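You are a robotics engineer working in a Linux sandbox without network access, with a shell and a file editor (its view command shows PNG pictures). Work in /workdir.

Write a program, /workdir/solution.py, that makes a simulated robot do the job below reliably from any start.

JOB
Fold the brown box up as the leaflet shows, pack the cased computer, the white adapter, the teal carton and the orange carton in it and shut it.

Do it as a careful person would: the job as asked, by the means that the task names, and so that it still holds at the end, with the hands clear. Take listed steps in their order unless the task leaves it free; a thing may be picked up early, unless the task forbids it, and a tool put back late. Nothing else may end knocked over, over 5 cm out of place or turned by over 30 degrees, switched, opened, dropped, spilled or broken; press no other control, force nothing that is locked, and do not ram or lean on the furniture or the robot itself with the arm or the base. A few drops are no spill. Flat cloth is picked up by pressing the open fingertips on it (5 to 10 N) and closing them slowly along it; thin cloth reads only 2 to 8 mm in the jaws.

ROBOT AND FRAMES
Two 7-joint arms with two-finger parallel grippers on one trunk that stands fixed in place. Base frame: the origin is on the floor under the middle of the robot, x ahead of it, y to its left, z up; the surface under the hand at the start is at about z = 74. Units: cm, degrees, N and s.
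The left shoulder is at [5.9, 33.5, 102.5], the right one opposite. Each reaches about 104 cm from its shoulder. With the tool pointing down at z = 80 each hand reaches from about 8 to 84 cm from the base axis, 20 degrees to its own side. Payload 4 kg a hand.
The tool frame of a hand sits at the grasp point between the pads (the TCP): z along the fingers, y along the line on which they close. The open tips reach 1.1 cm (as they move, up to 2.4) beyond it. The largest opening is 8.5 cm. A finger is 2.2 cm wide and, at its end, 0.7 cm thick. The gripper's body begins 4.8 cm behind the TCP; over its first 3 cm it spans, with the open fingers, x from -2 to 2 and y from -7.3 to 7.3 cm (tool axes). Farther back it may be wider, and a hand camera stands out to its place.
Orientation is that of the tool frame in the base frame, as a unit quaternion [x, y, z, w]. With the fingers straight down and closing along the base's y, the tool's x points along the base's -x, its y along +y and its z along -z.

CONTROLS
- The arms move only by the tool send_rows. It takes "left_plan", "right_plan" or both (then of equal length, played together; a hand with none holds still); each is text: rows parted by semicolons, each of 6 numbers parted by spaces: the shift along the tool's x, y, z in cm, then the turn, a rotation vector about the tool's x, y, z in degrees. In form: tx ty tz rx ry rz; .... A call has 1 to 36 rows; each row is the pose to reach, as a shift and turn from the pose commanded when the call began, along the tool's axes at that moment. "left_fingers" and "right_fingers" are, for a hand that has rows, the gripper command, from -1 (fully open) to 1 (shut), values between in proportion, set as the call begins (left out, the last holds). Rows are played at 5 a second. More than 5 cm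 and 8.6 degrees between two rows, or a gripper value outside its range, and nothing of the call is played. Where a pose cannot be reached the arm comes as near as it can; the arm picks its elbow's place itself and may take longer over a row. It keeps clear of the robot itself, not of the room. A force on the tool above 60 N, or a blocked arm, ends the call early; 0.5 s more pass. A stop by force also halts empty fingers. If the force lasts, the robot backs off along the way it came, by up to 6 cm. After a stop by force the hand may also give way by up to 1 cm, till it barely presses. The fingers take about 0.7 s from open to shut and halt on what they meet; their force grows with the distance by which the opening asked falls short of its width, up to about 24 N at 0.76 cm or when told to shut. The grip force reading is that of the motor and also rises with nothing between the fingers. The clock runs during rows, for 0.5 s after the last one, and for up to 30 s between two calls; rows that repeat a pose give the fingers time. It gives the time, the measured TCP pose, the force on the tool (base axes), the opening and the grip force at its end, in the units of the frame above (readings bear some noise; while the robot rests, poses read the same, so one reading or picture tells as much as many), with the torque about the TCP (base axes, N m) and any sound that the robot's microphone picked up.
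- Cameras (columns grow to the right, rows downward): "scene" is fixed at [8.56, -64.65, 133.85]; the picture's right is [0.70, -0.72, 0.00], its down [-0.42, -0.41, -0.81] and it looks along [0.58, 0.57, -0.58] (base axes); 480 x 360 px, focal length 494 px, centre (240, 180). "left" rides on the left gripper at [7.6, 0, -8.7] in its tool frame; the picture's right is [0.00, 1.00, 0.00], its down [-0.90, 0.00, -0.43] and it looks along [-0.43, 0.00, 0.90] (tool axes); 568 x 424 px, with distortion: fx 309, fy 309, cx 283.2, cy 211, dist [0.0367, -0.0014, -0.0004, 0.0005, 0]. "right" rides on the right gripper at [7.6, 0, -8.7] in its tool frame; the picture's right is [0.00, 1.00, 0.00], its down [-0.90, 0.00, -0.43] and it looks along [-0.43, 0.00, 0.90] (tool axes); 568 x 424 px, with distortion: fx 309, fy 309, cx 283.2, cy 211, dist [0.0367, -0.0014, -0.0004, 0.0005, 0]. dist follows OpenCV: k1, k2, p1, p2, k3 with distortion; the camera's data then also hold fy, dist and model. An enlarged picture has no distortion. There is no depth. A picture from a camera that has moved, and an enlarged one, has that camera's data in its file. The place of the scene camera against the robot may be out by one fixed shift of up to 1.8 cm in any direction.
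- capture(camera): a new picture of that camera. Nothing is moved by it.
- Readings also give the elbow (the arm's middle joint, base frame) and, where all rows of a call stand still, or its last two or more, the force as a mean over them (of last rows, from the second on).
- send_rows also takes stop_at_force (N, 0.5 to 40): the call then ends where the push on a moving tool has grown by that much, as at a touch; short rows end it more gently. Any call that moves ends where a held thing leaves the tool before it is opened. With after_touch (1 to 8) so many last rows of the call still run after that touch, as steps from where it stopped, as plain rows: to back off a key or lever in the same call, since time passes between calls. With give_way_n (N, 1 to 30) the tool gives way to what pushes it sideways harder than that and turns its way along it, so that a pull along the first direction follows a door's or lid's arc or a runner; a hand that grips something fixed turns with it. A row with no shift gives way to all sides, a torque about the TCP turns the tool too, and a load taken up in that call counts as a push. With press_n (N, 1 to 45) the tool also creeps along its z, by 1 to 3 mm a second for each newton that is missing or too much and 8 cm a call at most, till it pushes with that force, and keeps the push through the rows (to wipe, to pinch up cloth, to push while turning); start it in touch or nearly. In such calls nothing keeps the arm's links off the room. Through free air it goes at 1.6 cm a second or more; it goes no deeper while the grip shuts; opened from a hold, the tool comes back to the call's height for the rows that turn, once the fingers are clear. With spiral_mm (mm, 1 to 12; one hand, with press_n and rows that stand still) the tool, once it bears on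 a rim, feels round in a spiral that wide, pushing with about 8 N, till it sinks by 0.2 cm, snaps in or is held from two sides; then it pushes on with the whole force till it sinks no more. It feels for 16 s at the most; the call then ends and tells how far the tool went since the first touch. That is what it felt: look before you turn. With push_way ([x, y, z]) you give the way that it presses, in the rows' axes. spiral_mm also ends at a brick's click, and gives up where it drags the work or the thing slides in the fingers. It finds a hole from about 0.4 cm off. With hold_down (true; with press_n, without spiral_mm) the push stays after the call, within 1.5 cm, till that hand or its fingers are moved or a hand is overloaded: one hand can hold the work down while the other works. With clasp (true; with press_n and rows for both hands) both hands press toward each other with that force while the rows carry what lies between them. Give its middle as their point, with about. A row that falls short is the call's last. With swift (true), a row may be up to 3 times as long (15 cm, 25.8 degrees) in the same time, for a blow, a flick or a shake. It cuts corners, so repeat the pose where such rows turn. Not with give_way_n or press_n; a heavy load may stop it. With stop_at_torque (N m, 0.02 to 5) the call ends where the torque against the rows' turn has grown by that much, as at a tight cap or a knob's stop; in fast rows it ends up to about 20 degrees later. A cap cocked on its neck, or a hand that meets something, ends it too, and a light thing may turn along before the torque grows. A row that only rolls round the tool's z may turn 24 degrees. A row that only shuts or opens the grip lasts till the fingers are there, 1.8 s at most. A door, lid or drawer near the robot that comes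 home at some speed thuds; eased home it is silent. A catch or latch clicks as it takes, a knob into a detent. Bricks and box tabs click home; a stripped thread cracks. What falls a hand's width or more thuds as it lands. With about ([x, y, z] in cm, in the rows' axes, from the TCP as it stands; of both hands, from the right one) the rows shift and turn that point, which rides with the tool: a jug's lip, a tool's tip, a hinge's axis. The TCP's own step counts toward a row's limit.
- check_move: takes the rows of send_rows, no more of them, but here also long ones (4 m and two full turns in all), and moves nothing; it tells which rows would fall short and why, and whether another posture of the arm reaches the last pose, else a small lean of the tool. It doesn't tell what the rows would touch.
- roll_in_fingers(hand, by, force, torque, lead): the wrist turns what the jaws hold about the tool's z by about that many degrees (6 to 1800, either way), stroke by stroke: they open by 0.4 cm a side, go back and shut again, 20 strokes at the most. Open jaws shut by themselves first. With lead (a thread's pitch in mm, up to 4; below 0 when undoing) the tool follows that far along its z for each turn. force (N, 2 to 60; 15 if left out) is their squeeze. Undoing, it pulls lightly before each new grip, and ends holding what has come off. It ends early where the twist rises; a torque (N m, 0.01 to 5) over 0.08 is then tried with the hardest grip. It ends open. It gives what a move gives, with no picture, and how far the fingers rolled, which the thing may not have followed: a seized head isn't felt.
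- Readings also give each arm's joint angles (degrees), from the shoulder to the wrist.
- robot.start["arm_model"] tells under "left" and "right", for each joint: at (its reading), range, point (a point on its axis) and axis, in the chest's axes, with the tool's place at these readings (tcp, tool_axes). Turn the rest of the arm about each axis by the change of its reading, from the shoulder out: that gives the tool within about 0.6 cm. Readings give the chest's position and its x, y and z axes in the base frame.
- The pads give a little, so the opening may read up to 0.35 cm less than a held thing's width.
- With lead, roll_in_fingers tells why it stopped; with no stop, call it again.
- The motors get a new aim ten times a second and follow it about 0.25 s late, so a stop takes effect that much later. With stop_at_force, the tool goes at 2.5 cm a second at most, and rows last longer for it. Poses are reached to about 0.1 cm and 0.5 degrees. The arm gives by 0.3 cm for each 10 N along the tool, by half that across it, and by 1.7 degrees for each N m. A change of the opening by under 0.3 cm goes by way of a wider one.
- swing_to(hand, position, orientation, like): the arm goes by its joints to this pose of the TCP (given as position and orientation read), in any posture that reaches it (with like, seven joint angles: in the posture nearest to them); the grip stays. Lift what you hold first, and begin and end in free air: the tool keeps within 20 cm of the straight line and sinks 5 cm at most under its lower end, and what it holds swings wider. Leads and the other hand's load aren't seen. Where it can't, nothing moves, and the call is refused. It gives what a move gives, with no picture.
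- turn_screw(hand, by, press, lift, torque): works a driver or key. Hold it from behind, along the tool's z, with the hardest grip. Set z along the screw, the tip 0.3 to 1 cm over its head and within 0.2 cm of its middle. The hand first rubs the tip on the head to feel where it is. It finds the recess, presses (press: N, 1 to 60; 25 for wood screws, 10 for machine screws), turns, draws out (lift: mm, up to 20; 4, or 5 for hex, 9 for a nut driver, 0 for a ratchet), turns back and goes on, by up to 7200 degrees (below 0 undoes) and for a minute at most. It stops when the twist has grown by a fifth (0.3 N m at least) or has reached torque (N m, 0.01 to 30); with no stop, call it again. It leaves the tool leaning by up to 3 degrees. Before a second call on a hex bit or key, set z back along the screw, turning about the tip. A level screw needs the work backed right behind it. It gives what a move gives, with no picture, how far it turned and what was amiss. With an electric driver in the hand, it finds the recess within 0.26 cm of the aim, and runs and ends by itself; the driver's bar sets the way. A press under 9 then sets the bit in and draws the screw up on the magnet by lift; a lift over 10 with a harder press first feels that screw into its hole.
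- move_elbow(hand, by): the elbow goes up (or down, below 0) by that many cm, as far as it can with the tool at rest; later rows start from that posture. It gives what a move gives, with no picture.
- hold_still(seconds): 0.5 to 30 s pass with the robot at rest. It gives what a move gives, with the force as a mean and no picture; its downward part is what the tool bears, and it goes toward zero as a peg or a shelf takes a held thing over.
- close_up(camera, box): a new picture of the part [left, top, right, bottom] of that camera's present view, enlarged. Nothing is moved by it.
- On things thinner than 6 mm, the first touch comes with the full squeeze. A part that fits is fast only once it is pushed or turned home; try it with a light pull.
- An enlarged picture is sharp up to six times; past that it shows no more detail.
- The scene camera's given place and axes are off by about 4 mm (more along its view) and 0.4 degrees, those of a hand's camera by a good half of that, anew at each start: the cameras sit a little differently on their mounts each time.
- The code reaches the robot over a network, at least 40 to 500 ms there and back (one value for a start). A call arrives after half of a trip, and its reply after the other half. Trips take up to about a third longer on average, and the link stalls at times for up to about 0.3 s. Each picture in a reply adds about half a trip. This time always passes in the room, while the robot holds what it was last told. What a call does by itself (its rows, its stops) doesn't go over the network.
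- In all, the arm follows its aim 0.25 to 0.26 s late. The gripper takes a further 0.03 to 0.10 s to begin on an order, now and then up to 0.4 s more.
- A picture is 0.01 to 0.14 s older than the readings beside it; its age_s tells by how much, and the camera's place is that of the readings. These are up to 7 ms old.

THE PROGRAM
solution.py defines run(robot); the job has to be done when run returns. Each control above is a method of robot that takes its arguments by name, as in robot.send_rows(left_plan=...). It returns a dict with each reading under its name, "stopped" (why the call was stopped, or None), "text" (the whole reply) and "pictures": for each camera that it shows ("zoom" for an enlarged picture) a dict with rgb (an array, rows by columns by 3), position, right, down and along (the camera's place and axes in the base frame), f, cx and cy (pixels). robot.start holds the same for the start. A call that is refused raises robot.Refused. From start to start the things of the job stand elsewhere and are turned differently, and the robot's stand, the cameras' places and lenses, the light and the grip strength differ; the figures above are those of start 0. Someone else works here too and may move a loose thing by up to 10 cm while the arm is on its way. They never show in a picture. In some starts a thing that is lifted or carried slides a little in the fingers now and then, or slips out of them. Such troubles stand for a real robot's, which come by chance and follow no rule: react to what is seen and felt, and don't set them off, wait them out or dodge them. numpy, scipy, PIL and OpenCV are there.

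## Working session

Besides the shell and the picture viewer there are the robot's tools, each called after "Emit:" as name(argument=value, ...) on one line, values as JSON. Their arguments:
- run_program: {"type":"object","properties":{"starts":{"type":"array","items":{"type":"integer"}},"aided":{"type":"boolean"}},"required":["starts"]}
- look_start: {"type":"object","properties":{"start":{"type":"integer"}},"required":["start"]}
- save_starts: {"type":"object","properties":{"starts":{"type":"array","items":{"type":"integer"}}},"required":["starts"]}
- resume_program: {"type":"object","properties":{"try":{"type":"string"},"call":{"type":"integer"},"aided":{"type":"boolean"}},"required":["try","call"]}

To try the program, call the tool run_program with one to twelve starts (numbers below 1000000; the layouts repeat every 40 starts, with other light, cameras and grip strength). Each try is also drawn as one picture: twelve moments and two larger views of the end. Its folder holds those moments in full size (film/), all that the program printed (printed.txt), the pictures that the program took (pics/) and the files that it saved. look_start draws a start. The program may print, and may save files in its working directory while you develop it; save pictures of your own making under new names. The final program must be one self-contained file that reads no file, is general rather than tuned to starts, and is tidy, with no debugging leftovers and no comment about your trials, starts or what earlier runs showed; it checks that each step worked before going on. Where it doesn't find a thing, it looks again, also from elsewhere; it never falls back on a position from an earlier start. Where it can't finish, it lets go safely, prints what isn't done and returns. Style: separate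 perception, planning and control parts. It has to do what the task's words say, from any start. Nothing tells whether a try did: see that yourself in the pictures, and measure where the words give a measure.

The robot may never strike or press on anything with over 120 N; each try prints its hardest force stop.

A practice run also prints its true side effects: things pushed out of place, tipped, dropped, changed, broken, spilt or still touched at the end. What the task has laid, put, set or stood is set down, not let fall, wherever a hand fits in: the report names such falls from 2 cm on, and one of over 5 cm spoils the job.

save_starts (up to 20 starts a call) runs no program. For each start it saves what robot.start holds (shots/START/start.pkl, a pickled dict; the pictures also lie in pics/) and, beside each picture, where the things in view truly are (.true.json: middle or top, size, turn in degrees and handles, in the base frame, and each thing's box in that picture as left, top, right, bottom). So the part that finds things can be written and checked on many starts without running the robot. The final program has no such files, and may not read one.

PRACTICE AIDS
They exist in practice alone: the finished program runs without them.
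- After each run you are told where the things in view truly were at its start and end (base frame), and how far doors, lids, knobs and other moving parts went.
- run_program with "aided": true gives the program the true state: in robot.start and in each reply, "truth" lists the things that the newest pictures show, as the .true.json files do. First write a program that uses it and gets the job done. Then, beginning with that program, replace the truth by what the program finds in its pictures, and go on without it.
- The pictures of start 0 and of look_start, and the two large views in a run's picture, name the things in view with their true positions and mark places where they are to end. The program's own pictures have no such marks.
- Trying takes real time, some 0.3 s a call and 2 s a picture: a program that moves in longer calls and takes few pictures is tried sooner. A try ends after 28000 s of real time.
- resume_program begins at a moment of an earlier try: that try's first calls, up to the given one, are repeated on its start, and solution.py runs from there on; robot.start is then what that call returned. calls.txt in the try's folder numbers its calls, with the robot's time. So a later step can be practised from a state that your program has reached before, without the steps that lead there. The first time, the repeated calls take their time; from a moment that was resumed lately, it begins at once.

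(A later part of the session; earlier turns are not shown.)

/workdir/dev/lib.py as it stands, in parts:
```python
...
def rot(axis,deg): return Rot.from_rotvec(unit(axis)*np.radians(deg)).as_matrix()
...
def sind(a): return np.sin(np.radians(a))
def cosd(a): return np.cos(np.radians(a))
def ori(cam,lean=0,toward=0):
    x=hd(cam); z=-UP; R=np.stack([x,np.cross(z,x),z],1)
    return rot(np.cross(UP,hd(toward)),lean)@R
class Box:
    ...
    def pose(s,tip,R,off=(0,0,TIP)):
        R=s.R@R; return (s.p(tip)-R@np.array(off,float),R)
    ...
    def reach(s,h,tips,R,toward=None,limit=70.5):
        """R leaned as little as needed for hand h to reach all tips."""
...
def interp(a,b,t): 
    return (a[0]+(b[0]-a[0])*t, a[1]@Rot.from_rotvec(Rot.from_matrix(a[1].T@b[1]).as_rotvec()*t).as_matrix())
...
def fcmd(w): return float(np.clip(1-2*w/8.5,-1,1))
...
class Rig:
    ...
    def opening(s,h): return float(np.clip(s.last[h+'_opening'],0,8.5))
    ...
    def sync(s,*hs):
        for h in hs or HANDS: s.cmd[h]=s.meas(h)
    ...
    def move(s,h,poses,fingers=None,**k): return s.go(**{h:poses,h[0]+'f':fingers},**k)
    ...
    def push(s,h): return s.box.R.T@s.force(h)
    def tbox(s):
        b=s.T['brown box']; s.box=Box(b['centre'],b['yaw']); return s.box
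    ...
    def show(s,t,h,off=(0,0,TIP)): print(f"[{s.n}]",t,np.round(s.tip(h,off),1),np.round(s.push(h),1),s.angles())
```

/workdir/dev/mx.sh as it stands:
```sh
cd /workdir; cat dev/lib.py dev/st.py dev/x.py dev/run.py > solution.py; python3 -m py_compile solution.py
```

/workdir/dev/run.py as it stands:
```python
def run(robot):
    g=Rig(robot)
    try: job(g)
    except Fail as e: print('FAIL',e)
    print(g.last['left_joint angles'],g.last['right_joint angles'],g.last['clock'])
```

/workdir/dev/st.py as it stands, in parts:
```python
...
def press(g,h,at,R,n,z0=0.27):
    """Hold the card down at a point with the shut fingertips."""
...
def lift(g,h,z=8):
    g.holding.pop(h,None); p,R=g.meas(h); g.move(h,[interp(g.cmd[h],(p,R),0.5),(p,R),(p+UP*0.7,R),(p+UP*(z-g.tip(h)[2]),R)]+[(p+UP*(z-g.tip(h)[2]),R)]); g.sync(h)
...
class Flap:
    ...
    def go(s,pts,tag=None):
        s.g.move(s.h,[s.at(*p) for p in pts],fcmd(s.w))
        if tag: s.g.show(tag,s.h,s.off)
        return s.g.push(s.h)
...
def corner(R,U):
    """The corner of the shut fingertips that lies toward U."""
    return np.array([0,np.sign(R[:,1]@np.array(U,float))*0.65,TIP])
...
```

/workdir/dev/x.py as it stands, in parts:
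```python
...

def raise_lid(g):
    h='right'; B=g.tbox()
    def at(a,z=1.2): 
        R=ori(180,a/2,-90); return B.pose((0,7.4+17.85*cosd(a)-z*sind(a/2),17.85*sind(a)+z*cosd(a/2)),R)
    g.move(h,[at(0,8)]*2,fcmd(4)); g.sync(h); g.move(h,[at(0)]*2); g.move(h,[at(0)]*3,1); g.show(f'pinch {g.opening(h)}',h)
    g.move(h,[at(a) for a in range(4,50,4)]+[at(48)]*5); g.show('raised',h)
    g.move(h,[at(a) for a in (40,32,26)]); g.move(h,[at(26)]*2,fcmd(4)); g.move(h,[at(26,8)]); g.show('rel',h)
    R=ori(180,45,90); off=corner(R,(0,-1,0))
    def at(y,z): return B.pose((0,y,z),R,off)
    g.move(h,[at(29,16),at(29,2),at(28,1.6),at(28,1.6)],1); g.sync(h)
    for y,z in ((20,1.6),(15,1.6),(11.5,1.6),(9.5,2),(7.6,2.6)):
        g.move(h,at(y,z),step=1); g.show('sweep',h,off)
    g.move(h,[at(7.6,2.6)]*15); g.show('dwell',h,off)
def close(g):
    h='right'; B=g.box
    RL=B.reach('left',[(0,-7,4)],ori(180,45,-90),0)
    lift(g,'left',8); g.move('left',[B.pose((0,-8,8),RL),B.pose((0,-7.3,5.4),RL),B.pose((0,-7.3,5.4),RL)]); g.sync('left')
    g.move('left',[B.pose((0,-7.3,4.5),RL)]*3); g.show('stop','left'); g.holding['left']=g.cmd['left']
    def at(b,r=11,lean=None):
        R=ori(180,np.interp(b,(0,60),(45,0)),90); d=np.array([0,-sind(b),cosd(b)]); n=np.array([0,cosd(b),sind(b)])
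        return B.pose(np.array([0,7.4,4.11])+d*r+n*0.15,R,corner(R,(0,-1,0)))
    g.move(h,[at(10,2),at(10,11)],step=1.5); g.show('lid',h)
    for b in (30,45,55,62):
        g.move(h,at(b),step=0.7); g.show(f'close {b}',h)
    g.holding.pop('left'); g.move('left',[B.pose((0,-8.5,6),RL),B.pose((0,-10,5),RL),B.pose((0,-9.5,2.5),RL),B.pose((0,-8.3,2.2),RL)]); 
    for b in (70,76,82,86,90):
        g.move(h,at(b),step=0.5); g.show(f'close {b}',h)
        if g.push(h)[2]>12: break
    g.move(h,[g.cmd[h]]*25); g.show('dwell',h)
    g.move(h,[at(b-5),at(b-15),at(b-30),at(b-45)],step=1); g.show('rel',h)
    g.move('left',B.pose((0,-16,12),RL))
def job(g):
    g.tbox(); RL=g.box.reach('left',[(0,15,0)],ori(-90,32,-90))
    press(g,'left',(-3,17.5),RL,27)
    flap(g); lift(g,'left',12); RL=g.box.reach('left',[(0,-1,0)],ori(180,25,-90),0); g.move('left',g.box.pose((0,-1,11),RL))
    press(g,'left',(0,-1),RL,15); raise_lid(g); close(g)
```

```bash
cd /workdir; sed -n '168,173p' runs/035_start27/calls.txt | cut -c1-150; python3 - <<'E'
s=open('dev/x.py').read()
a=s.index('def raise_lid'); b=s.index('def close')
s=s[:a]+'''def raise_lid(g):
    h='right'; B=g.tbox()
    def at(a,z=1.2):
        t=a/5; r=17.85-0.3*min(1,a/30); R=ori(180,t,-90); return B.pose((0,7.4+r*cosd(a)-z*sind(t),r*sind(a)+z*cosd(t)),R)
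    g.move(h,[at(0,8)]*2,fcmd(4)); g.sync(h); g.move(h,[at(0)]*2); g.move(h,[at(0)]*3,1); g.show(f'pinch {g.opening(h)}',h)
    for a0,a1 in ((0,40),(40,70),(70,90),(90,102)):
        g.move(h,[at(a) for a in np.linspace(a0,a1,8)]); g.show('raised',h)
    g.move(h,[at(102)]*15); g.show('dwell',h)
    g.move(h,[at(a) for a in range(96,53,-6)]); g.move(h,[at(54)]*2,fcmd(7)); g.move(h,[at(54,8)]); g.show('rel',h)
    R=ori(180,40,90); off=corner(R,(0,-1,0))
    def at(y,z): return B.pose((0,y,z),R,off)
    g.move(h,[at(27,22),at(27,8),at(20,5),at(20,5)],1); g.sync(h)
    for y,z in ((14,4),(10,3),(7.6,2.6)):
        g.move(h,at(y,z),step=1); g.show('sweep',h,off)
    g.move(h,[at(7.6,2.6)]*15); g.show('dwell',h,off)
'''+s[b:s.index('def job')]+'''def job(g):
    g.tbox(); RL=g.box.reach('left',[(0,-1,0)],ori(-90,33,-90),0); g.move('left',g.box.pose((0,-0.5,11),RL))
    press(g,'left',(0,-0.5),RL,20); raise_lid(g); close(g)
'''
s=s.replace("np.interp(b,(0,60),(45,0))","np.interp(b,(0,60),(40,0))")
open('dev/x.py','w').write(s)
E
sh dev/mx.sh
```

```text
168 372.4 s send_rows
169 374.6 s send_rows
170 376.6 s send_rows
171 379.5 s send_rows
172 381.6 s send_rows
173 383.6 s send_rows
```

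Emit:
resume_program(try="runs/035_start27", call=170, aided=true)

```text
start 27: the program ran to its end; ended at 453 s after 39 calls; force stops 0; side effects: kit box lid is still touched; picture: runs/036_start27/film.png
truly, at the start (base frame, cm): brown box middle [50.8, -18.1, 74.1], turned 177.0 degrees; cased computer middle [45.3, 10.6, 75.3], turned 16.0 degrees; brown box inside top [50.8, -18.3, 74.3], turned 177.0 degrees; white adapter middle [73.0, 17.8, 75.2], turned 124.0 degrees; teal carton middle [61.2, 8.2, 75.2], turned 102.0 degrees; orange carton middle [51.7, 2.2, 75.1], turned 65.0 degrees; brown box back wall middle [50.3, -27.6, 74.1], turned to -0.0 degrees (shut 90.0, open 0.0); brown box right back ear middle [38.6, -26.9, 74.1], turned to 0.0 degrees (shut 90.0, open 0.0); brown box lid middle [49.8, -36.5, 74.1], turned to 0.0 degrees (shut 90.0, open 0.0); brown box right side middle [39.1, -17.5, 74.1], turned to 0.0 degrees (shut 90.0, open 0.0); brown box right lid wing middle [39.0, -36.2, 74.1], turned to 0.0 degrees (shut 90.0, open 0.0); brown box left back ear middle [62.0, -28.2, 74.1], turned to 0.0 degrees (shut 90.0, open 0.0); brown box left side middle [62.5, -18.8, 74.1], turned to 0.0 degrees (shut 90.0, open 0.0); brown box left lid wing middle [60.5, -37.4, 74.1], turned to 0.0 degrees (shut 90.0, open 0.0); brown box front wall middle [51.4, -8.7, 74.1], turned to -0.0 degrees (shut 90.0, open 0.0); brown box lid flap middle [49.3, -45.0, 74.1], turned to 0.0 degrees (shut 90.0, open 0.0)
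truly, at the end (base frame, cm): brown box middle [49.6, -0.7, 74.1], turned 178.0 degrees; cased computer middle [45.3, 10.7, 75.3], turned 15.0 degrees; brown box inside top [49.6, -0.9, 74.3], turned 178.0 degrees; orange carton middle [51.9, 9.1, 75.1], turned 88.0 degrees; brown box lid middle [49.3, -9.6, 84.9], turned to 23.0 degrees (shut 90.0, open 0.0); brown box lid flap middle [49.4, -8.3, 92.9], turned to 44.7 degrees (shut 90.0, open 0.0); brown box wall top middle [49.9, 6.4, 78.3], turned to 85.0 degrees (shut 90.0, open 0.0); brown box right lid wing middle [40.1, -7.7, 85.1], turned to 89.0 degrees (shut 90.0, open 0.0); brown box left lid wing middle [58.7, -8.4, 85.1], turned to 86.2 degrees (shut 90.0, open 0.0); brown box front wall middle [49.9, 6.7, 76.2], turned to 89.3 degrees (shut 90.0, open 0.0); brown box back wall middle [49.3, -8.9, 76.1], turned to 67.9 degrees (shut 90.0, open 0.0); brown box right back ear middle [42.0, -7.7, 76.2], turned to 87.5 degrees (shut 90.0, open 0.0); brown box left back ear middle [56.7, -8.2, 76.2], turned to 87.5 degrees (shut 90.0, open 0.0); brown box right side middle [39.9, -0.4, 76.2], turned to 88.8 degrees (shut 90.0, open 0.0); brown box left side middle [59.3, -1.1, 76.2], turned to 88.8 degrees (shut 90.0, open 0.0); box leaflet middle [83.9, -16.0, 87.3], turned -80.0 degrees
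truly, parts that move: brown box back wall turns from 90 (shut) to 0 (open) degrees: -0 at the start, -0.2 to 90.7 on the way, 67.9 at the end; brown box right back ear turns from 90 (shut) to 0 (open) degrees: 0 at the start, 0 to 90.2 on the way, 87.5 at the end; brown box lid turns from 90 (shut) to 0 (open) degrees: 0 at the start, 0 to 36.9 on the way, 23 at the end; brown box right side turns from 90 (shut) to 0 (open) degrees: 0 at the start, 0 to 89.2 on the way, 88.8 at the end; brown box right lid wing turns from 90 (shut) to 0 (open) degrees: 0 at the start, 0 to 89.1 on the way, 89 at the end; brown box left back ear turns from 90 (shut) to 0 (open) degrees: 0 at the start, 0 to 90.7 on the way, 87.5 at the end; brown box left side turns from 90 (shut) to 0 (open) degrees: 0 at the start, 0 to 88.8 on the way, 88.8 at the end; brown box left lid wing turns from 90 (shut) to 0 (open) degrees: 0 at the start, 0 to 86.3 on the way, 86.2 at the end
[2] pre [-0.1 -0.5  1.8] [-0.2  0.1 -0.2] RS89 LS88 RBE79 LBE84 FW89 WT83 RW89 LW86 LF90 box[48.8, -11.7, 74.2] 178.0 t0
[6] hold [-0.  -0.5  0.9] [ 0.8 -1.3 19.1] box[48.8, -11.7, 74.1] 178.0 t0
[9] pinch 0.28 [ 0.2 25.3  1.3] [-0.2  1.7  0.2] 
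[10] raised [ 0.2 20.8 12.5] [-0.8  2.8 -0.2] BW21 LID25 LF53
[11] raised [ 0.1 13.1 17.8] [-1.5  0.7  0.1] RBE85 LBE86 BW51 LF28
[12] raised [ 0.1  7.  18.8] [-1.2  1.1 -0.5] RBE88 LBE88 BW73 LID23 LF13
[13] raised [ 0.1  3.4 18.5] [ 1.5  1.4 -1.4] BW85 LF4
[14] dwell [ 0.1  3.4 18.5] [ 1.7  1.2 -2. ] LID20 box[48.9, -11.7, 74.1] 178.0 t0
[17] rel [-0.1 16.4 22.2] [0.1 0.6 0.4] RBE84 LBE84 BW41 LID10 LF43
[19] sweep [ 0.  14.1  4. ] [ 0.7 -0.1 -0.6] RBE86 BW52 LID12
[20] sweep [-0.  10.1  3.2] [-1.2  1.3 -0.8] RBE87 LBE87 BW63 LID15
[21] sweep [-0.   8.   2.8] [-0.8  2.7  0.5] RBE89 LBE89 BW82 LID10
[22] dwell [-0.   8.   2.8] [-0.5  3.4  0.8] 
[25] stop [ 0.  -7.3  4.5] [ 0.1  0.2 -0.3] RBE86 LBE86 BW54 LID12 box[49.1, -6.7, 74.2] 177.0 t0
[26] lid [ 0.1  6.5 14.7] [ 0.3 -0.2  1. ] box[49.2, -6.3, 75.5] 177.0 t11
[27] close 30 [ 0.   2.8 13.6] [0.6 0.3 0. ] BW61 LID14 box[49.5, -1.1, 74.2] 176.0 t0
[28] close 45 [-0.   0.5 12. ] [-1.2 -0.1  0.4] RBE88 LBE88 BW72 LID18 box[49.5, -1.0, 74.2] 177.0 t0
[29] close 55 [-0.  -0.6 10.6] [-0.3  1.1 -0.4] BW80 LID20 box[49.5, -0.8, 74.2] 178.0 t0
[30] close 62 [ 0.  -1.5  9.5] [-1.4  0.1  0.8] BW85 LID22 box[49.5, -0.8, 74.1] 178.0 t0
[32] close 70 [-0.  -2.1  8.1] [-0.1  0.5  0.5] RBE90 LBE90 FW91 WT85 BW91 box[49.6, -1.5, 74.1] 178.0 t0
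[33] close 76 [ 0.  -2.4  7.1] [-0.2  1.1  0.8] LID26
  HAND GAP 34 0.7
[34] close 82 [ 0.  -2.8  5.9] [-0.7  0.2  0.7] LID30
  HAND GAP 35 0.3
[35] close 86 [-0.  -2.7  5.3] [-0.5  1.8  4.3] 
  HAND GAP 36 0.1
[36] close 90 [-0.1 -2.6  4.9] [ 2.1  5.1 11.7] LID35
  HAND GAP 37 0.1
[37] dwell [-0.1 -2.6  4.9] [ 1.2  5.3 11.2] LID37
  HAND GAP 38 0.4
[38] rel [ 0.1  0.6 11.8] [0.3 0.1 0.2] RBE88 LBE88 BW70 LID24
[-31.8, 63.1, -69.6, 104.7, 25.6, 31.0, -31.5] [-2.1, 34.2, -32.4, 99.5, 12.3, 46.4, -35.1] 453.1
```

```bash
cd /workdir; python3 - <<'E'
s=open('dev/x.py').read()
a=s.index('def raise_lid')
s=s[:a]+'''def raise_lid(g):
    h='right'; B=g.tbox()
    def at(a,z=1.2):
        t=a*0.7; r=17.85-0.3*min(1,a/30); R=ori(180,t,-90); return B.pose((0,7.4+r*cosd(a)-z*sind(t),r*sind(a)+z*cosd(t)),R)
    g.move(h,[at(0,8)]*2,fcmd(4)); g.sync(h); g.move(h,[at(0)]*2); g.move(h,[at(0)]*3,1)
    g.move(h,[at(a) for a in range(4,46,4)]+[at(44)]*5); g.show('raised',h)
    g.move(h,[at(a) for a in (36,28,20)]); g.move(h,[at(20)]*2,fcmd(4)); g.move(h,[at(20,8)]); g.show('rel',h)
    R=ori(180,45,90); off=corner(R,(0,-1,0))
    def at(r,a): return B.pose((0,7.4+r*cosd(a),r*sind(a)),R,off)
    g.move(h,[at(25,35),at(21,5),at(20,4),at(20,4)],1); g.sync(h)
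    for P in (((17,4),(16.8,15),(16.3,30)),((15.5,45),(13.5,58)),((9,66),(4,70))):
        g.move(h,[at(*p) for p in P],step=1); g.show('sweep',h,off)
    for k in range(3):
        g.move(h,[at(3,60),at(2.8,75)]+[at(2.8,90)]*20,step=1); g.show('push',h,off)
        g.move(h,[at(3.5,60),at(6,25),at(9,15),at(9,15)],step=1.5); g.show('rest',h,off)
def close(g):
    h='right'; B=g.box
    RL=B.reach('left',[(0,-7,2)],ori(180,45,-90),0); o=corner(RL,(0,1,0))
    lift(g,'left',8); B=g.tbox(); g.move('left',[B.pose(p,RL,o) for p in ((0,-9,8),(0,-9,2.5),(0,-9,2.5))]); g.sync('left')
    g.move('left',[B.pose((0,-7.7,2.5),RL,o)]*3); g.show('stop','left')
    def at(b,r=10.5):
        R=ori(180,np.interp(b,(0,80),(45,10)),90); d=np.array([0,-sind(b),cosd(b)]); n=np.array([0,cosd(b),sind(b)])
        return B.pose(np.array([0,7.4,4.11])+d*r+n*0.15,R,corner(R,(0,-1,0)))
    g.move(h,[at(-45,11),at(-30)],step=1.5); g.show('lid',h)
    for b in (0,30,45,55,62,70,76,82,86,90,91):
        g.move(h,at(b),step=0.6); g.show(f'close {b}',h)
        if g.push(h)[2]>12: break
    g.move(h,[g.cmd[h]]*25); g.show('dwell',h)
    g.move(h,[at(b-5),at(b-15),at(b-30),at(b-45),at(b-60,14)],step=1); g.show('rel',h)
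    g.move('left',B.pose((0,-12,8),RL))
def job(g):
    g.tbox(); RL=g.box.reach('left',[(0,-1,0)],ori(-90,33,-90),0); g.move('left',g.box.pose((0,-0.5,11),RL))
    press(g,'left',(0,-0.5),RL,20); raise_lid(g); close(g)
'''
open('dev/x.py','w').write(s)
E
sh dev/mx.sh
```

```text
(no output)
```

Emit:
resume_program(try="runs/035_start27", call=170, aided=true)

```text
start 27: the program ran to its end; ended at 461 s after 32 calls; force stops 0; side effects: none; picture: runs/037_start27/film.png
truly, at the start (base frame, cm): brown box middle [50.8, -18.1, 74.1], turned 177.0 degrees; cased computer middle [45.3, 10.6, 75.3], turned 16.0 degrees; brown box inside top [50.8, -18.3, 74.3], turned 177.0 degrees; white adapter middle [73.0, 17.8, 75.2], turned 124.0 degrees; teal carton middle [61.2, 8.2, 75.2], turned 102.0 degrees; orange carton middle [51.7, 2.2, 75.1], turned 65.0 degrees; brown box back wall middle [50.3, -27.6, 74.1], turned to -0.0 degrees (shut 90.0, open 0.0); brown box right back ear middle [38.6, -26.9, 74.1], turned to 0.0 degrees (shut 90.0, open 0.0); brown box lid middle [49.8, -36.5, 74.1], turned to 0.0 degrees (shut 90.0, open 0.0); brown box right side middle [39.1, -17.5, 74.1], turned to 0.0 degrees (shut 90.0, open 0.0); brown box right lid wing middle [39.0, -36.2, 74.1], turned to 0.0 degrees (shut 90.0, open 0.0); brown box left back ear middle [62.0, -28.2, 74.1], turned to 0.0 degrees (shut 90.0, open 0.0); brown box left side middle [62.5, -18.8, 74.1], turned to 0.0 degrees (shut 90.0, open 0.0); brown box left lid wing middle [60.5, -37.4, 74.1], turned to 0.0 degrees (shut 90.0, open 0.0); brown box front wall middle [51.4, -8.7, 74.1], turned to -0.0 degrees (shut 90.0, open 0.0); brown box lid flap middle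 [49.3, -45.0, 74.1], turned to 0.0 degrees (shut 90.0, open 0.0)
truly, at the end (base frame, cm): brown box middle [49.3, -9.3, 74.1], turned 179.0 degrees; cased computer middle [45.3, 10.6, 75.3], turned 16.0 degrees; brown box inside top [49.3, -9.5, 74.3], turned 179.0 degrees; teal carton middle [61.2, 8.2, 75.2], turned 102.0 degrees; orange carton middle [54.1, 7.4, 75.1], turned 65.0 degrees; brown box lid flap middle [49.0, -24.4, 88.7], turned to 80.5 degrees (shut 90.0, open 0.0); brown box wall top middle [49.4, -2.2, 78.3], turned to 82.8 degrees (shut 90.0, open 0.0); brown box front wall middle [49.4, -1.9, 76.2], turned to 89.3 degrees (shut 90.0, open 0.0); brown box inner wall middle [49.4, -2.6, 76.3], turned to 96.1 degrees (shut 90.0, open 0.0); brown box lid middle [49.0, -23.2, 81.5], turned to 55.7 degrees (shut 90.0, open 0.0); brown box right front ear middle [42.3, -2.1, 76.3], turned to 89.5 degrees (shut 90.0, open 0.0); brown box left front ear middle [56.6, -2.4, 76.3], turned to 89.6 degrees (shut 90.0, open 0.0); brown box right lid wing middle [39.8, -21.7, 82.3], turned to 88.6 degrees (shut 90.0, open 0.0); brown box left lid wing middle [58.5, -22.1, 82.3], turned to 81.9 degrees (shut 90.0, open 0.0); brown box right side middle [39.6, -9.1, 76.2], turned to 88.6 degrees (shut 90.0, open 0.0); brown box left side middle [59.0, -9.5, 76.2], turned to 88.5 degrees (shut 90.0, open 0.0)
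truly, parts that move: brown box back wall turns from 90 (shut) to 0 (open) degrees: -0 at the start, -0.1 to 32.6 on the way, 12.9 at the end; brown box right back ear turns from 90 (shut) to 0 (open) degrees: 0 at the start, 0 to 104.9 on the way, 79.3 at the end; brown box lid turns from 90 (shut) to 0 (open) degrees: 0 at the start, 0 to 102.8 on the way, 55.7 at the end; brown box right side turns from 90 (shut) to 0 (open) degrees: 0 at the start, 0 to 89.1 on the way, 88.6 at the end; brown box right lid wing turns from 90 (shut) to 0 (open) degrees: 0 at the start, 0 to 89.4 on the way, 88.6 at the end; brown box left back ear turns from 90 (shut) to 0 (open) degrees: 0 at the start, 0 to 113 on the way, 84.3 at the end; brown box left side turns from 90 (shut) to 0 (open) degrees: 0 at the start, 0 to 88.5 on the way, 88.5 at the end; brown box left lid wing turns from 90 (shut) to 0 (open) degrees: 0 at the start, 0 to 86.2 on the way, 81.9 at the end
[2] pre [-0.1 -0.5  1.8] [-0.2  0.1 -0.2] RS89 RFE90 RBE79 LBE84 FW89 WT83 IW96 RW89 LF90 box[48.8, -11.7, 74.2] 178.0 t0
[6] hold [-0.  -0.5  0.9] [ 0.8 -1.3 19.1] box[48.8, -11.7, 74.1] 178.0 t0
[10] raised [ 0.1 19.4 13.3] [1.4 1.9 0.5] BW22 LID28 LF70
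[13] rel [-0.1 22.  13.9] [ 0.2  0.7 -0.1] BW6 LID9 LF80 box[48.9, -11.7, 74.1] 178.0 t0
[15] sweep [ 0.  21.5  8.1] [ 0.2 -0.1 -0.6] BW17 LID21
[16] sweep [ 0.  14.6 11.4] [ 1.1  1.9 -0.9] BW25 LID47 LW86
[17] sweep [-0.3  9.6  4.4] [ 1.3 18.3 16.2] RBE96 LBE97 BW13 LID94 box[49.0, -11.0, 74.1] 178.0 t0
[18] push [-0.3  8.5  2.9] [-0.2 19.1  5.3] RBE105 LBE113 BW2 LID103 box[49.1, -9.4, 74.1] 178.0 t0
[19] rest [ 0.  15.9  2.3] [ 1.1 -0.1  1.4] RBE79 LBE84 BW8 LID55 box[49.1, -9.6, 74.1] 178.0 t0
[20] push [-0.2  8.4  3. ] [ 2.1 18.2  6. ] RBE91 LBE90 BW16 LID92 LW84 box[49.2, -9.3, 74.1] 178.0 t0
[21] rest [ 0.  16.   2.3] [-0.6 -0.5 -0.9] RBE79 LBE84 BW8 LID55 box[49.2, -9.5, 74.1] 178.0 t0
[22] push [-0.2  8.3  3. ] [ 2.4 17.4  5.6] RBE91 LBE90 BW17 LID92 box[49.3, -9.3, 74.1] 179.0 t0
[23] rest [ 0.1 16.   2.3] [-0.6 -0.3 -0.5] RBE79 LBE84 BW8 LID55 box[49.3, -9.5, 74.1] 179.0 t0
[26] stop [-0.  -8.2  2.1] [-0.1  0.2  0. ] box[49.2, -9.5, 74.1] 179.0 t0
[27] lid [-0.  13.2 12.7] [0.2 0.8 0.1] BW11 LID68 box[49.3, -9.5, 74.8] 179.0 t5
[28] close 0 [-0.   8.  14.2] [ 0.3  1.1 -0.4] BW14 LID86 box[49.3, -9.7, 75.5] 179.0 t11
[29] close 30 [-0.6  4.5 14.2] [ 1.8 29.9 29.6] RFE91 RBE94 LBE94 FW91 BW21 LID89 box[49.7, -8.6, 75.7] -180.0 t12
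[30] dwell [-0.5  3.9 13.7] [ 0.1 23.8 22.3] RBE92 LBE90 BW33 LID82 LW82 box[49.7, -8.5, 75.3] 180.0 t9
[31] rel [-0.  15.  15.7] [ 1.2  0.2 -0.1] RFE90 LBE84 FW89 BW13 LID56 box[49.3, -9.3, 74.1] 179.0 t0
[-27.8, 65.9, -64.6, 105.7, 27.4, 24.4, -32.1] [-55.6, 53.3, -61.9, 101.9, -0.2, 50.4, 4.4] 460.5
```

```bash
cd /workdir; python3 - <<'E'
s=open('dev/x.py').read()
a=s.index('def raise_lid'); b=s.index('def close')
s=s[:a]+'''def raise_lid(g):
    h='right'; B=g.tbox(); R0=ori(-90,42,90)
    def at(a,out=0):
        Q=rot((1,0,0),a); H=np.array([0,7.4,0.135]); return B.pose(H+Q@(np.array([9.2,18.5,1.2])-R0[:,2]*out-H),Q@R0)
    g.move(h,[B.pose((7,24,12),ori(-135,20,90)),at(0,7),at(0,7)],fcmd(3.5)); g.sync(h); g.move(h,[at(0)]*2); g.move(h,[at(0)]*3,1); g.show(f'pinch {g.opening(h)}',h)
    for a0,a1 in ((0,30),(30,60),(60,88)):
        g.move(h,[at(a) for a in np.linspace(a0,a1,8)]); g.show('raised',h)
    g.move(h,[at(88)]*25); g.show('dwell',h)
    g.move(h,[at(a) for a in range(82,48,-6)]); g.move(h,[at(50)]*2,fcmd(3.5)); g.move(h,[at(50,7)]); g.show('rel',h)
    g.move(h,[B.pose((17,17,20),ori(-120,10,90)),B.pose((15,25,16),ori(180,35,90)),B.pose((8,25,10),ori(180,45,90))],1)
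'''+s[b:]
s=s.replace("g.move(h,[at(-45,11),at(-30)],step=1.5)","g.move(h,[at(-60,14),at(-45,11),at(-30)],step=1.5)")
s=s.replace("(0,-0.5,11)","(-3,-0.5,11)").replace("'left',(0,-0.5)","'left',(-3,-0.5)")
open('dev/x.py','w').write(s)
E
sh dev/mx.sh
```

```text
(no output)
```

Emit:
resume_program(try="runs/035_start27", call=170, aided=true)

```text
start 27: the program ran to its end; ended at 446 s after 32 calls; force stops 0; side effects: kit box flap is still touched; picture: runs/038_start27/film.png
truly, at the start (base frame, cm): brown box middle [50.8, -18.1, 74.1], turned 177.0 degrees; cased computer middle [45.3, 10.6, 75.3], turned 16.0 degrees; brown box inside top [50.8, -18.3, 74.3], turned 177.0 degrees; white adapter middle [73.0, 17.8, 75.2], turned 124.0 degrees; teal carton middle [61.2, 8.2, 75.2], turned 102.0 degrees; orange carton middle [51.7, 2.2, 75.1], turned 65.0 degrees; brown box back wall middle [50.3, -27.6, 74.1], turned to -0.0 degrees (shut 90.0, open 0.0); brown box right back ear middle [38.6, -26.9, 74.1], turned to 0.0 degrees (shut 90.0, open 0.0); brown box lid middle [49.8, -36.5, 74.1], turned to 0.0 degrees (shut 90.0, open 0.0); brown box right side middle [39.1, -17.5, 74.1], turned to 0.0 degrees (shut 90.0, open 0.0); brown box right lid wing middle [39.0, -36.2, 74.1], turned to 0.0 degrees (shut 90.0, open 0.0); brown box left back ear middle [62.0, -28.2, 74.1], turned to 0.0 degrees (shut 90.0, open 0.0); brown box left side middle [62.5, -18.8, 74.1], turned to 0.0 degrees (shut 90.0, open 0.0); brown box left lid wing middle [60.5, -37.4, 74.1], turned to 0.0 degrees (shut 90.0, open 0.0); brown box front wall middle [51.4, -8.7, 74.1], turned to -0.0 degrees (shut 90.0, open 0.0); brown box lid flap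 middle [49.3, -45.0, 74.1], turned to 0.0 degrees (shut 90.0, open 0.0)
truly, at the end (base frame, cm): brown box middle [49.2, -11.6, 74.1], turned 178.0 degrees; cased computer middle [45.3, 10.6, 75.3], turned 16.0 degrees; brown box inside top [49.2, -11.8, 74.3], turned 178.0 degrees; teal carton middle [61.2, 8.2, 75.2], turned 102.0 degrees; orange carton middle [48.8, 0.9, 75.1], turned 63.0 degrees; brown box lid flap middle [49.1, -14.3, 89.9], turned to 90.1 degrees (shut 90.0, open 0.0); brown box wall top middle [49.4, -4.5, 78.3], turned to 84.7 degrees (shut 90.0, open 0.0); brown box lid middle [48.9, -18.4, 84.1], turned to 51.4 degrees (shut 90.0, open 0.0); brown box front wall middle [49.4, -4.2, 76.2], turned to 89.3 degrees (shut 90.0, open 0.0); brown box inner wall middle [49.4, -4.9, 76.3], turned to 94.3 degrees (shut 90.0, open 0.0); brown box left front ear middle [56.5, -4.7, 76.3], turned to 89.5 degrees (shut 90.0, open 0.0); brown box right lid wing middle [39.8, -16.6, 83.8], turned to 89.1 degrees (shut 90.0, open 0.0); brown box left lid wing middle [58.3, -17.2, 83.8], turned to 86.3 degrees (shut 90.0, open 0.0); brown box back wall middle [48.9, -20.0, 76.0], turned to 60.8 degrees (shut 90.0, open 0.0); brown box right side middle [39.5, -11.3, 76.2], turned to 88.6 degrees (shut 90.0, open 0.0); brown box right back ear middle [41.6, -18.6, 76.2], turned to 86.6 degrees (shut 90.0, open 0.0)
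truly, parts that move: brown box back wall turns from 90 (shut) to 0 (open) degrees: -0 at the start, -0.1 to 90.7 on the way, 60.8 at the end; brown box right back ear turns from 90 (shut) to 0 (open) degrees: 0 at the start, 0 to 90.1 on the way, 86.6 at the end; brown box lid turns from 90 (shut) to 0 (open) degrees: 0 at the start, 0 to 75.1 on the way, 51.4 at the end; brown box right side turns from 90 (shut) to 0 (open) degrees: 0 at the start, 0 to 89.1 on the way, 88.6 at the end; brown box right lid wing turns from 90 (shut) to 0 (open) degrees: 0 at the start, 0 to 89.8 on the way, 89.1 at the end; brown box left back ear turns from 90 (shut) to 0 (open) degrees: 0 at the start, 0 to 89.2 on the way, 84.3 at the end; brown box left side turns from 90 (shut) to 0 (open) degrees: 0 at the start, 0 to 0 on the way, 0 at the end; brown box left lid wing turns from 90 (shut) to 0 (open) degrees: 0 at the start, 0 to 86.5 on the way, 86.3 at the end
[2] pre [-3.  -0.5  1.9] [-0.2  0.2 -0.1] RS89 RFE90 RBE79 LBE84 FW89 WT83 IW96 RW89 LF90 box[48.8, -11.7, 74.2] 178.0 t0
[6] hold [-3.1 -0.5  0.9] [ 1.4 -0.3 18.3] box[48.8, -11.7, 74.1] 178.0 t0
[9] pinch 0.3 [ 9.3 18.4  1.1] [-0.9 -0.6 -0. ] 
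[10] raised [ 9.3 16.5  6.4] [ 0.1  1.4 -4. ] BW26 LID4
[11] raised [ 9.3 12.  10.2] [-0.6  2.4 -5.4] RBE86 LBE86 BW59 LID2
[12] raised [ 9.3  6.7 11.2] [ 1.2  3.  -2.3] RBE89 LBE89 BW87 box[48.8, -11.7, 74.1] 177.0 t0
[13] dwell [ 9.3  6.6 11.2] [ 1.   2.5 -2.2] 
[16] rel [ 9.3 12.7 16.2] [-0.3  0.3 -1.4] RBE84 LBE84 BW42 box[48.9, -11.7, 74.1] 178.0 t0
[20] stop [-0.2 -8.3  2.5] [ 0.6 -3.3 21.5] 
[21] lid [-0.  13.1 12.6] [-0.6  0.3 -0.4] RBE87 BW66 LW86 box[49.1, -11.6, 74.2] 179.0 t1
[22] close 0 [ 0.1  7.9 14.1] [ 0.9  1.6 -0.5] RBE89 BW84 LID6 box[49.1, -11.7, 74.5] 179.0 t2
[23] close 30 [ 0.1  2.7 12.9] [0.8 1.  0.9] BW91 LID28 box[49.2, -11.7, 74.5] 179.0 t3
[24] close 45 [ 0.1  0.6 11.4] [0.1 0.8 1.8] LID44 box[49.2, -11.7, 74.6] 179.0 t3
[25] close 55 [ 0.1 -0.6 10. ] [-0.   0.5  1.8] LID55 box[49.1, -11.7, 74.5] 178.0 t3
[26] close 62 [ 0.1 -1.3  9. ] [0.5 0.5 1.5] LID62 box[49.1, -11.5, 74.1] 178.0 t0
[27] close 70 [ 0.2 -1.9  7.6] [0.4 1.2 0.1] LID71 box[49.1, -11.6, 74.1] 178.0 t0
[28] close 76 [ 0.1 -2.2  6.8] [1.7 3.2 5.9] LID75
[29] close 82 [ 0.  -2.2  6.8] [ 5.2  7.5 24.6] 
[30] dwell [ 0.  -2.2  6.8] [ 4.9  8.2 24. ] WT85 IW94 box[49.1, -11.5, 74.1] 178.0 t0
[31] rel [ 0.   2.7 16.8] [-0.3  0.7  0.7] RBE87 BW62 LID50 box[49.1, -11.6, 74.1] 178.0 t0
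[-24.6, 66.3, -63.8, 104.1, 27.7, 24.5, -33.1] [-39.1, 43.7, -61.4, 104.7, 4.4, 41.9, -15.7] 445.6
```

```bash
cd /workdir; python3 - <<'E'
s=open('dev/x.py').read()
a=s.index('def close'); b=s.index('def job')
s=s[:a]+'''def close(g):
    h='right'; B=g.box
    RL=B.reach('left',[(0,-7,2)],ori(-90,33,-90),0); o=np.array([-1.1,0,TIP])
    lift(g,'left',8); B=g.tbox(); g.move('left',[B.pose(p,RL,o) for p in ((0,-8.5,8),(0,-8.5,3.5),(0,-8.5,3.5))]); g.sync('left')
    g.move('left',[B.pose((0,-7.7,3.5),RL,o)]*3); g.show('stop','left')
    def at(b,r=10.5,dy=0):
        R=ori(180,np.interp(b,(0,80),(45,10)),90); d=np.array([0,-sind(b),cosd(b)]); n=np.array([0,cosd(b),sind(b)])
        return B.pose(np.array([0,7.4+dy,4.11])+d*r+n*0.15,R,corner(R,(0,-1,0)))
    g.move(h,[at(-60,14),at(-45,11),at(-30),at(0),at(30),at(45),at(55),at(62)],step=1.5); g.show('lid',h)
    for b,dy in ((68,0.3),(72,0.9),(76,1),(80,1),(84,0.6),(88,0.2),(90,0),(91,0),(92,0)):
        g.move(h,at(b,dy=dy),step=0.5); g.show(f'close {b}',h)
        if g.push(h)[2]>12: break
    g.move(h,[g.cmd[h]]*60); g.show('dwell',h)
    for d in (5,15,30): g.move(h,[at(b-d)]*2,step=1); g.show('rel',h)
    g.go(left=B.pose((0,-14,8),RL),right=B.pose((14,14,24),ori(180,10,0)))
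'''+s[b:]
open('dev/x.py','w').write(s)
E
sh dev/mx.sh
```

```text
(no output)
```

Emit:
resume_program(try="runs/035_start27", call=170, aided=true)

```text
start 27: the program ran to its end; ended at 448 s after 31 calls; force stops 0; side effects: none; picture: runs/039_start27/film.png
truly, at the start (base frame, cm): brown box middle [50.8, -18.1, 74.1], turned 177.0 degrees; cased computer middle [45.3, 10.6, 75.3], turned 16.0 degrees; brown box inside top [50.8, -18.3, 74.3], turned 177.0 degrees; white adapter middle [73.0, 17.8, 75.2], turned 124.0 degrees; teal carton middle [61.2, 8.2, 75.2], turned 102.0 degrees; orange carton middle [51.7, 2.2, 75.1], turned 65.0 degrees; brown box back wall middle [50.3, -27.6, 74.1], turned to -0.0 degrees (shut 90.0, open 0.0); brown box right back ear middle [38.6, -26.9, 74.1], turned to 0.0 degrees (shut 90.0, open 0.0); brown box lid middle [49.8, -36.5, 74.1], turned to 0.0 degrees (shut 90.0, open 0.0); brown box right side middle [39.1, -17.5, 74.1], turned to 0.0 degrees (shut 90.0, open 0.0); brown box right lid wing middle [39.0, -36.2, 74.1], turned to 0.0 degrees (shut 90.0, open 0.0); brown box left back ear middle [62.0, -28.2, 74.1], turned to 0.0 degrees (shut 90.0, open 0.0); brown box left side middle [62.5, -18.8, 74.1], turned to 0.0 degrees (shut 90.0, open 0.0); brown box left lid wing middle [60.5, -37.4, 74.1], turned to 0.0 degrees (shut 90.0, open 0.0); brown box front wall middle [51.4, -8.7, 74.1], turned to -0.0 degrees (shut 90.0, open 0.0); brown box lid flap middle [49.3, -45.0, 74.1], turned to 0.0 degrees (shut 90.0, open 0.0)
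truly, at the end (base frame, cm): brown box middle [48.7, -11.4, 74.1], turned 177.0 degrees; cased computer middle [45.3, 10.6, 75.3], turned 16.0 degrees; brown box inside top [48.7, -11.6, 74.3], turned 177.0 degrees; white adapter middle [73.0, 17.8, 75.2], turned 124.0 degrees; orange carton middle [46.2, 0.7, 75.1], turned 92.0 degrees; brown box wall top middle [49.1, -4.3, 78.3], turned to 82.8 degrees (shut 90.0, open 0.0); brown box front wall middle [49.1, -4.0, 76.2], turned to 89.3 degrees (shut 90.0, open 0.0); brown box inner wall middle [49.1, -4.7, 76.3], turned to 96.1 degrees (shut 90.0, open 0.0); brown box right front ear middle [42.0, -3.9, 76.3], turned to 89.5 degrees (shut 90.0, open 0.0); brown box right lid wing middle [39.1, -18.8, 84.4], turned to 89.0 degrees (shut 90.0, open 0.0); brown box lid flap middle [48.3, -18.7, 91.0], turned to 90.3 degrees (shut 90.0, open 0.0); brown box left side middle [58.4, -11.9, 76.2], turned to 88.5 degrees (shut 90.0, open 0.0); brown box right side middle [39.0, -10.9, 76.2], turned to 88.5 degrees (shut 90.0, open 0.0); brown box lid middle [48.2, -20.8, 84.2], turned to 43.5 degrees (shut 90.0, open 0.0); brown box left back ear middle [55.7, -19.0, 76.2], turned to 85.4 degrees (shut 90.0, open 0.0); brown box left lid wing middle [57.6, -19.8, 84.4], turned to 86.3 degrees (shut 90.0, open 0.0)
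truly, parts that move: brown box back wall turns from 90 (shut) to 0 (open) degrees: -0 at the start, -0.1 to 90.6 on the way, 80.8 at the end; brown box right back ear turns from 90 (shut) to 0 (open) degrees: 0 at the start, 0 to 90.1 on the way, 85.4 at the end; brown box lid turns from 90 (shut) to 0 (open) degrees: 0 at the start, -0.2 to 75.1 on the way, 43.5 at the end; brown box right side turns from 90 (shut) to 0 (open) degrees: 0 at the start, 0 to 89.1 on the way, 88.5 at the end; brown box right lid wing turns from 90 (shut) to 0 (open) degrees: 0 at the start, 0 to 90.2 on the way, 89 at the end; brown box left back ear turns from 90 (shut) to 0 (open) degrees: 0 at the start, 0 to 89.1 on the way, 85.4 at the end; brown box left side turns from 90 (shut) to 0 (open) degrees: 0 at the start, 0 to 88.5 on the way, 88.5 at the end; brown box left lid wing turns from 90 (shut) to 0 (open) degrees: 0 at the start, 0 to 86.5 on the way, 86.3 at the end
[2] pre [-3.1 -0.5  1.8] [ 0.1  0.2 -0.1] RS89 RFE90 RBE79 LBE84 FW89 WT83 IW96 RW89 LF90 box[48.8, -11.7, 74.2] 178.0 t0
[6] hold [-3.  -0.5  0.9] [ 2.2 -2.  19.2] box[48.8, -11.7, 74.1] 178.0 t0
[9] pinch 0.31 [ 9.3 18.5  1.2] [-0.7 -0.3 -0.1] 
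[10] raised [ 9.2 16.6  6.5] [ 0.2  2.7 -3.4] BW27 LID4 box[48.9, -11.8, 74.1] 178.0 t0
[11] raised [ 9.2 12.1 10.3] [ 0.8  2.9 -2.7] RBE86 LBE86 BW59 LID2
[12] raised [ 9.2  6.8 11.3] [ 1.9  3.6 -3.1] RBE89 LBE89 BW86 box[48.9, -11.7, 74.1] 178.0 t0
[13] dwell [ 9.2  6.7 11.3] [ 1.5  2.1 -2.7] 
[16] rel [ 9.1 12.7 16.3] [ 0.7 -0.4 -0.2] RBE84 LBE84 BW41 LID0 box[48.9, -11.8, 74.1] 178.0 t0
[20] stop [-0.1 -8.6  3. ] [ 0.2  0.3 -0. ] box[49.0, -11.9, 74.1] 178.0 t0
[21] lid [-0.1 -1.2  9.1] [0.4 1.1 0.5] RBE90 BW91 LID61 LW86 box[49.2, -11.8, 74.2] 179.0 t0
[22] close 68 [-0.  -1.4  8.2] [0.6 0.  0.7] LID67 box[49.2, -11.8, 74.1] 179.0 t0
[23] close 72 [-0.  -1.   7.5] [0.6 0.6 0.8] LID70
[24] close 76 [-0.1 -1.2  6.7] [-0.1  0.2  1.8] LID75
[25] close 80 [-0.1 -1.1  6.6] [ 1.6  4.1 12.7] 
[27] dwell [-0.1 -1.1  6.6] [ 1.9  3.7 12.5] 
[28] rel [-0.  -2.1  6.9] [-0.2  1.   0.8] 
[29] rel [-0.1 -1.5  8.6] [0.1 1.1 0.4] BW88 LID67
[30] rel [-0.   0.  10.8] [-0.   0.1  1.6] RBE89 BW81 LID62 box[49.1, -11.8, 74.1] 179.0 t0
[-7.7, 46.4, -37.6, 101.8, -11.1, 29.2, -96.4] [-40.8, -8.0, -51.1, 120.0, -4.9, 55.4, -9.9] 447.9
```

```bash
cd /workdir; python3 - <<'E'
s=open('dev/x.py').read()
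a=s.index('def close')
s=s[:a]+'''def close(g):
    h='right'; B=g.tbox()
    RL=B.reach('left',[(0,-7,2)],ori(-90,33,-90),0); o=np.array([-1.1,0,TIP])
    def L(y,z): return B.pose((0,y,z),RL,o)
    g.move('left',[L(-8.5,8),L(-8.5,3.5),L(-8.5,3.5)]); g.sync('left')
    g.move('left',[L(-7.7,3.5)]*3); g.show('stop','left',o)
    def at(b,r=10.5,dy=0):
        R=ori(180,np.interp(b,(0,80),(45,10)),90); d=np.array([0,-sind(b),cosd(b)]); n=np.array([0,cosd(b),sind(b)])
        return B.pose(np.array([0,7.4+dy,4.11])+d*r+n*0.15,R,corner(R,(0,-1,0)))
    g.move(h,[B.pose((8,19,15),ori(180,40,90)),at(-35),at(-35)]); g.sync(h)
    g.move(h,[at(-30),at(0),at(30),at(45),at(55),at(62),at(68),at(73),at(73)],step=1.5); g.show('lid',h)
    g.move('left',[L(-8,4),L(-8,5.8),L(-7,5.8),L(-5.9,5.8),L(-5.9,5.8)],step=0.6); g.show('tuck','left',o)
    for b in (76,79):
        g.move(h,at(b),step=0.5); g.show(f'close {b}',h)
    g.move('left',[L(-8,5.8),L(-9,6)])
    for b in (83,87,90,91,92):
        g.move(h,at(b),step=0.5); g.show(f'close {b}',h)
        if g.push(h)[2]>12: break
    g.move(h,[g.cmd[h]]*60); g.show('dwell',h)
    for d in (5,15,30): g.move(h,[at(b-d)]*2,step=1); g.show('rel',h)
    g.go(left=B.pose((0,-14,8),RL),right=B.pose((14,14,24),ori(180,10,0)))
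def job(g): close(g)
'''
open('dev/x.py','w').write(s)
E
sh dev/mx.sh; tail -2 runs/039_start27/calls.txt
```

```text
200 446.1 s send_rows
201 447.9 s send_rows
```

Emit:
resume_program(try="runs/039_start27", call=201, aided=true)

```text
start 27: the program ran to its end; ended at 486 s after 19 calls; force stops 0; side effects: none; picture: runs/040_start27/film.png
truly, at the start (base frame, cm): brown box middle [50.8, -18.1, 74.1], turned 177.0 degrees; cased computer middle [45.3, 10.6, 75.3], turned 16.0 degrees; brown box inside top [50.8, -18.3, 74.3], turned 177.0 degrees; white adapter middle [73.0, 17.8, 75.2], turned 124.0 degrees; teal carton middle [61.2, 8.2, 75.2], turned 102.0 degrees; orange carton middle [51.7, 2.2, 75.1], turned 65.0 degrees; brown box back wall middle [50.3, -27.6, 74.1], turned to -0.0 degrees (shut 90.0, open 0.0); brown box right back ear middle [38.6, -26.9, 74.1], turned to 0.0 degrees (shut 90.0, open 0.0); brown box lid middle [49.8, -36.5, 74.1], turned to 0.0 degrees (shut 90.0, open 0.0); brown box right side middle [39.1, -17.5, 74.1], turned to 0.0 degrees (shut 90.0, open 0.0); brown box right lid wing middle [39.0, -36.2, 74.1], turned to 0.0 degrees (shut 90.0, open 0.0); brown box left back ear middle [62.0, -28.2, 74.1], turned to 0.0 degrees (shut 90.0, open 0.0); brown box left side middle [62.5, -18.8, 74.1], turned to 0.0 degrees (shut 90.0, open 0.0); brown box left lid wing middle [60.5, -37.4, 74.1], turned to 0.0 degrees (shut 90.0, open 0.0); brown box front wall middle [51.4, -8.7, 74.1], turned to -0.0 degrees (shut 90.0, open 0.0); brown box lid flap middle [49.3, -45.0, 74.1], turned to 0.0 degrees (shut 90.0, open 0.0)
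truly, at the end (base frame, cm): brown box middle [48.6, -11.3, 74.1], turned 177.0 degrees; cased computer middle [45.3, 10.6, 75.3], turned 16.0 degrees; brown box inside top [48.5, -11.5, 74.3], turned 177.0 degrees; white adapter middle [73.0, 17.8, 75.2], turned 124.0 degrees; orange carton middle [46.2, 0.7, 75.1], turned 92.0 degrees; brown box wall top middle [48.9, -4.2, 78.3], turned to 82.8 degrees (shut 90.0, open 0.0); brown box front wall middle [48.9, -3.9, 76.2], turned to 89.3 degrees (shut 90.0, open 0.0); brown box inner wall middle [48.9, -4.6, 76.3], turned to 96.1 degrees (shut 90.0, open 0.0); brown box right front ear middle [41.8, -3.8, 76.2], turned to 89.5 degrees (shut 90.0, open 0.0); brown box right lid wing middle [39.0, -16.9, 83.7], turned to 89.0 degrees (shut 90.0, open 0.0); brown box left side middle [58.2, -11.8, 76.2], turned to 89.3 degrees (shut 90.0, open 0.0); brown box right side middle [38.9, -10.8, 76.2], turned to 89.4 degrees (shut 90.0, open 0.0); brown box lid flap middle [48.4, -15.2, 89.9], turned to 90.1 degrees (shut 90.0, open 0.0); brown box lid middle [48.2, -18.9, 84.0], turned to 56.2 degrees (shut 90.0, open 0.0); brown box left lid wing middle [57.5, -17.8, 83.7], turned to 86.3 degrees (shut 90.0, open 0.0); brown box left back ear middle [55.5, -18.9, 76.2], turned to 86.3 degrees (shut 90.0, open 0.0)
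truly, parts that move: brown box back wall turns from 90 (shut) to 0 (open) degrees: -0 at the start, -0.1 to 90.6 on the way, 83 at the end; brown box right back ear turns from 90 (shut) to 0 (open) degrees: 0 at the start, 0 to 90.1 on the way, 86.3 at the end; brown box lid turns from 90 (shut) to 0 (open) degrees: 0 at the start, -0.2 to 92.2 on the way, 56.2 at the end; brown box right side turns from 90 (shut) to 0 (open) degrees: 0 at the start, 0 to 89.4 on the way, 89.4 at the end; brown box right lid wing turns from 90 (shut) to 0 (open) degrees: 0 at the start, 0 to 90.2 on the way, 89 at the end; brown box left back ear turns from 90 (shut) to 0 (open) degrees: 0 at the start, 0 to 89.4 on the way, 86.3 at the end; brown box left side turns from 90 (shut) to 0 (open) degrees: 0 at the start, 0 to 89.3 on the way, 89.3 at the end; brown box left lid wing turns from 90 (shut) to 0 (open) degrees: 0 at the start, 0 to 87.3 on the way, 86.3 at the end
[2] stop [-0.1 -7.6  3.4] [ 0.2 -0.1 -0.2] RS88 RFE90 RBE85 LBE85 FW89 WT83 IW96 BW51 LID44 RW89 LF90 box[48.7, -11.4, 74.1] 177.0 t0
[4] lid [ 0.1 -2.   7.4] [ 1.  -0.8  1.4] RBE90 BW89 LID74 LW86
[5] tuck [-0.2 -5.9  5.8] [ 0.3 -0.8 -0.5] LF105
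[6] close 76 [ 0.  -1.9  6.8] [-0.2  0.8  1.9] LID76 box[48.7, -11.6, 74.1] 177.0 t0
[7] close 79 [ 0.1 -2.1  6.4] [-1.4  2.1  3.1] LID78
[9] close 83 [ 0.1 -2.3  5.7] [0.3 0.2 2. ] LID82 LF95
[10] close 87 [ 0.2 -2.4  4.9] [0.2 0.  0.6] LID87 LF92 box[48.6, -11.5, 74.1] 177.0 t0
[11] close 90 [ 0.2 -2.5  4.3] [ 0.1 -0.4  2.4] LID90 LF90
[12] close 91 [ 0.2 -2.5  4.1] [0.9 0.1 1.7] LID92
[13] close 92 [ 0.1 -2.5  4. ] [ 0.7 -0.1  4.2] 
[15] dwell [ 0.1 -2.6  4. ] [0.8 0.5 3.7] 
[16] rel [ 0.  -2.5  4.9] [0.9 0.2 1.6] LBE89 LID89
[17] rel [-0.  -2.2  6.6] [-0.2 -0.2  0. ] BW86 LID82 box[48.6, -11.4, 74.1] 177.0 t0
[18] rel [ 0.1 -1.2  9.2] [ 0.9 -0.2  0.1] BW83 LID70 box[48.6, -11.3, 74.1] 177.0 t0
[-8.6, 46.8, -38.0, 101.5, -10.2, 29.9, -96.2] [8.1, -6.5, -11.0, 121.5, 2.9, 55.3, -23.1] 486.1
```

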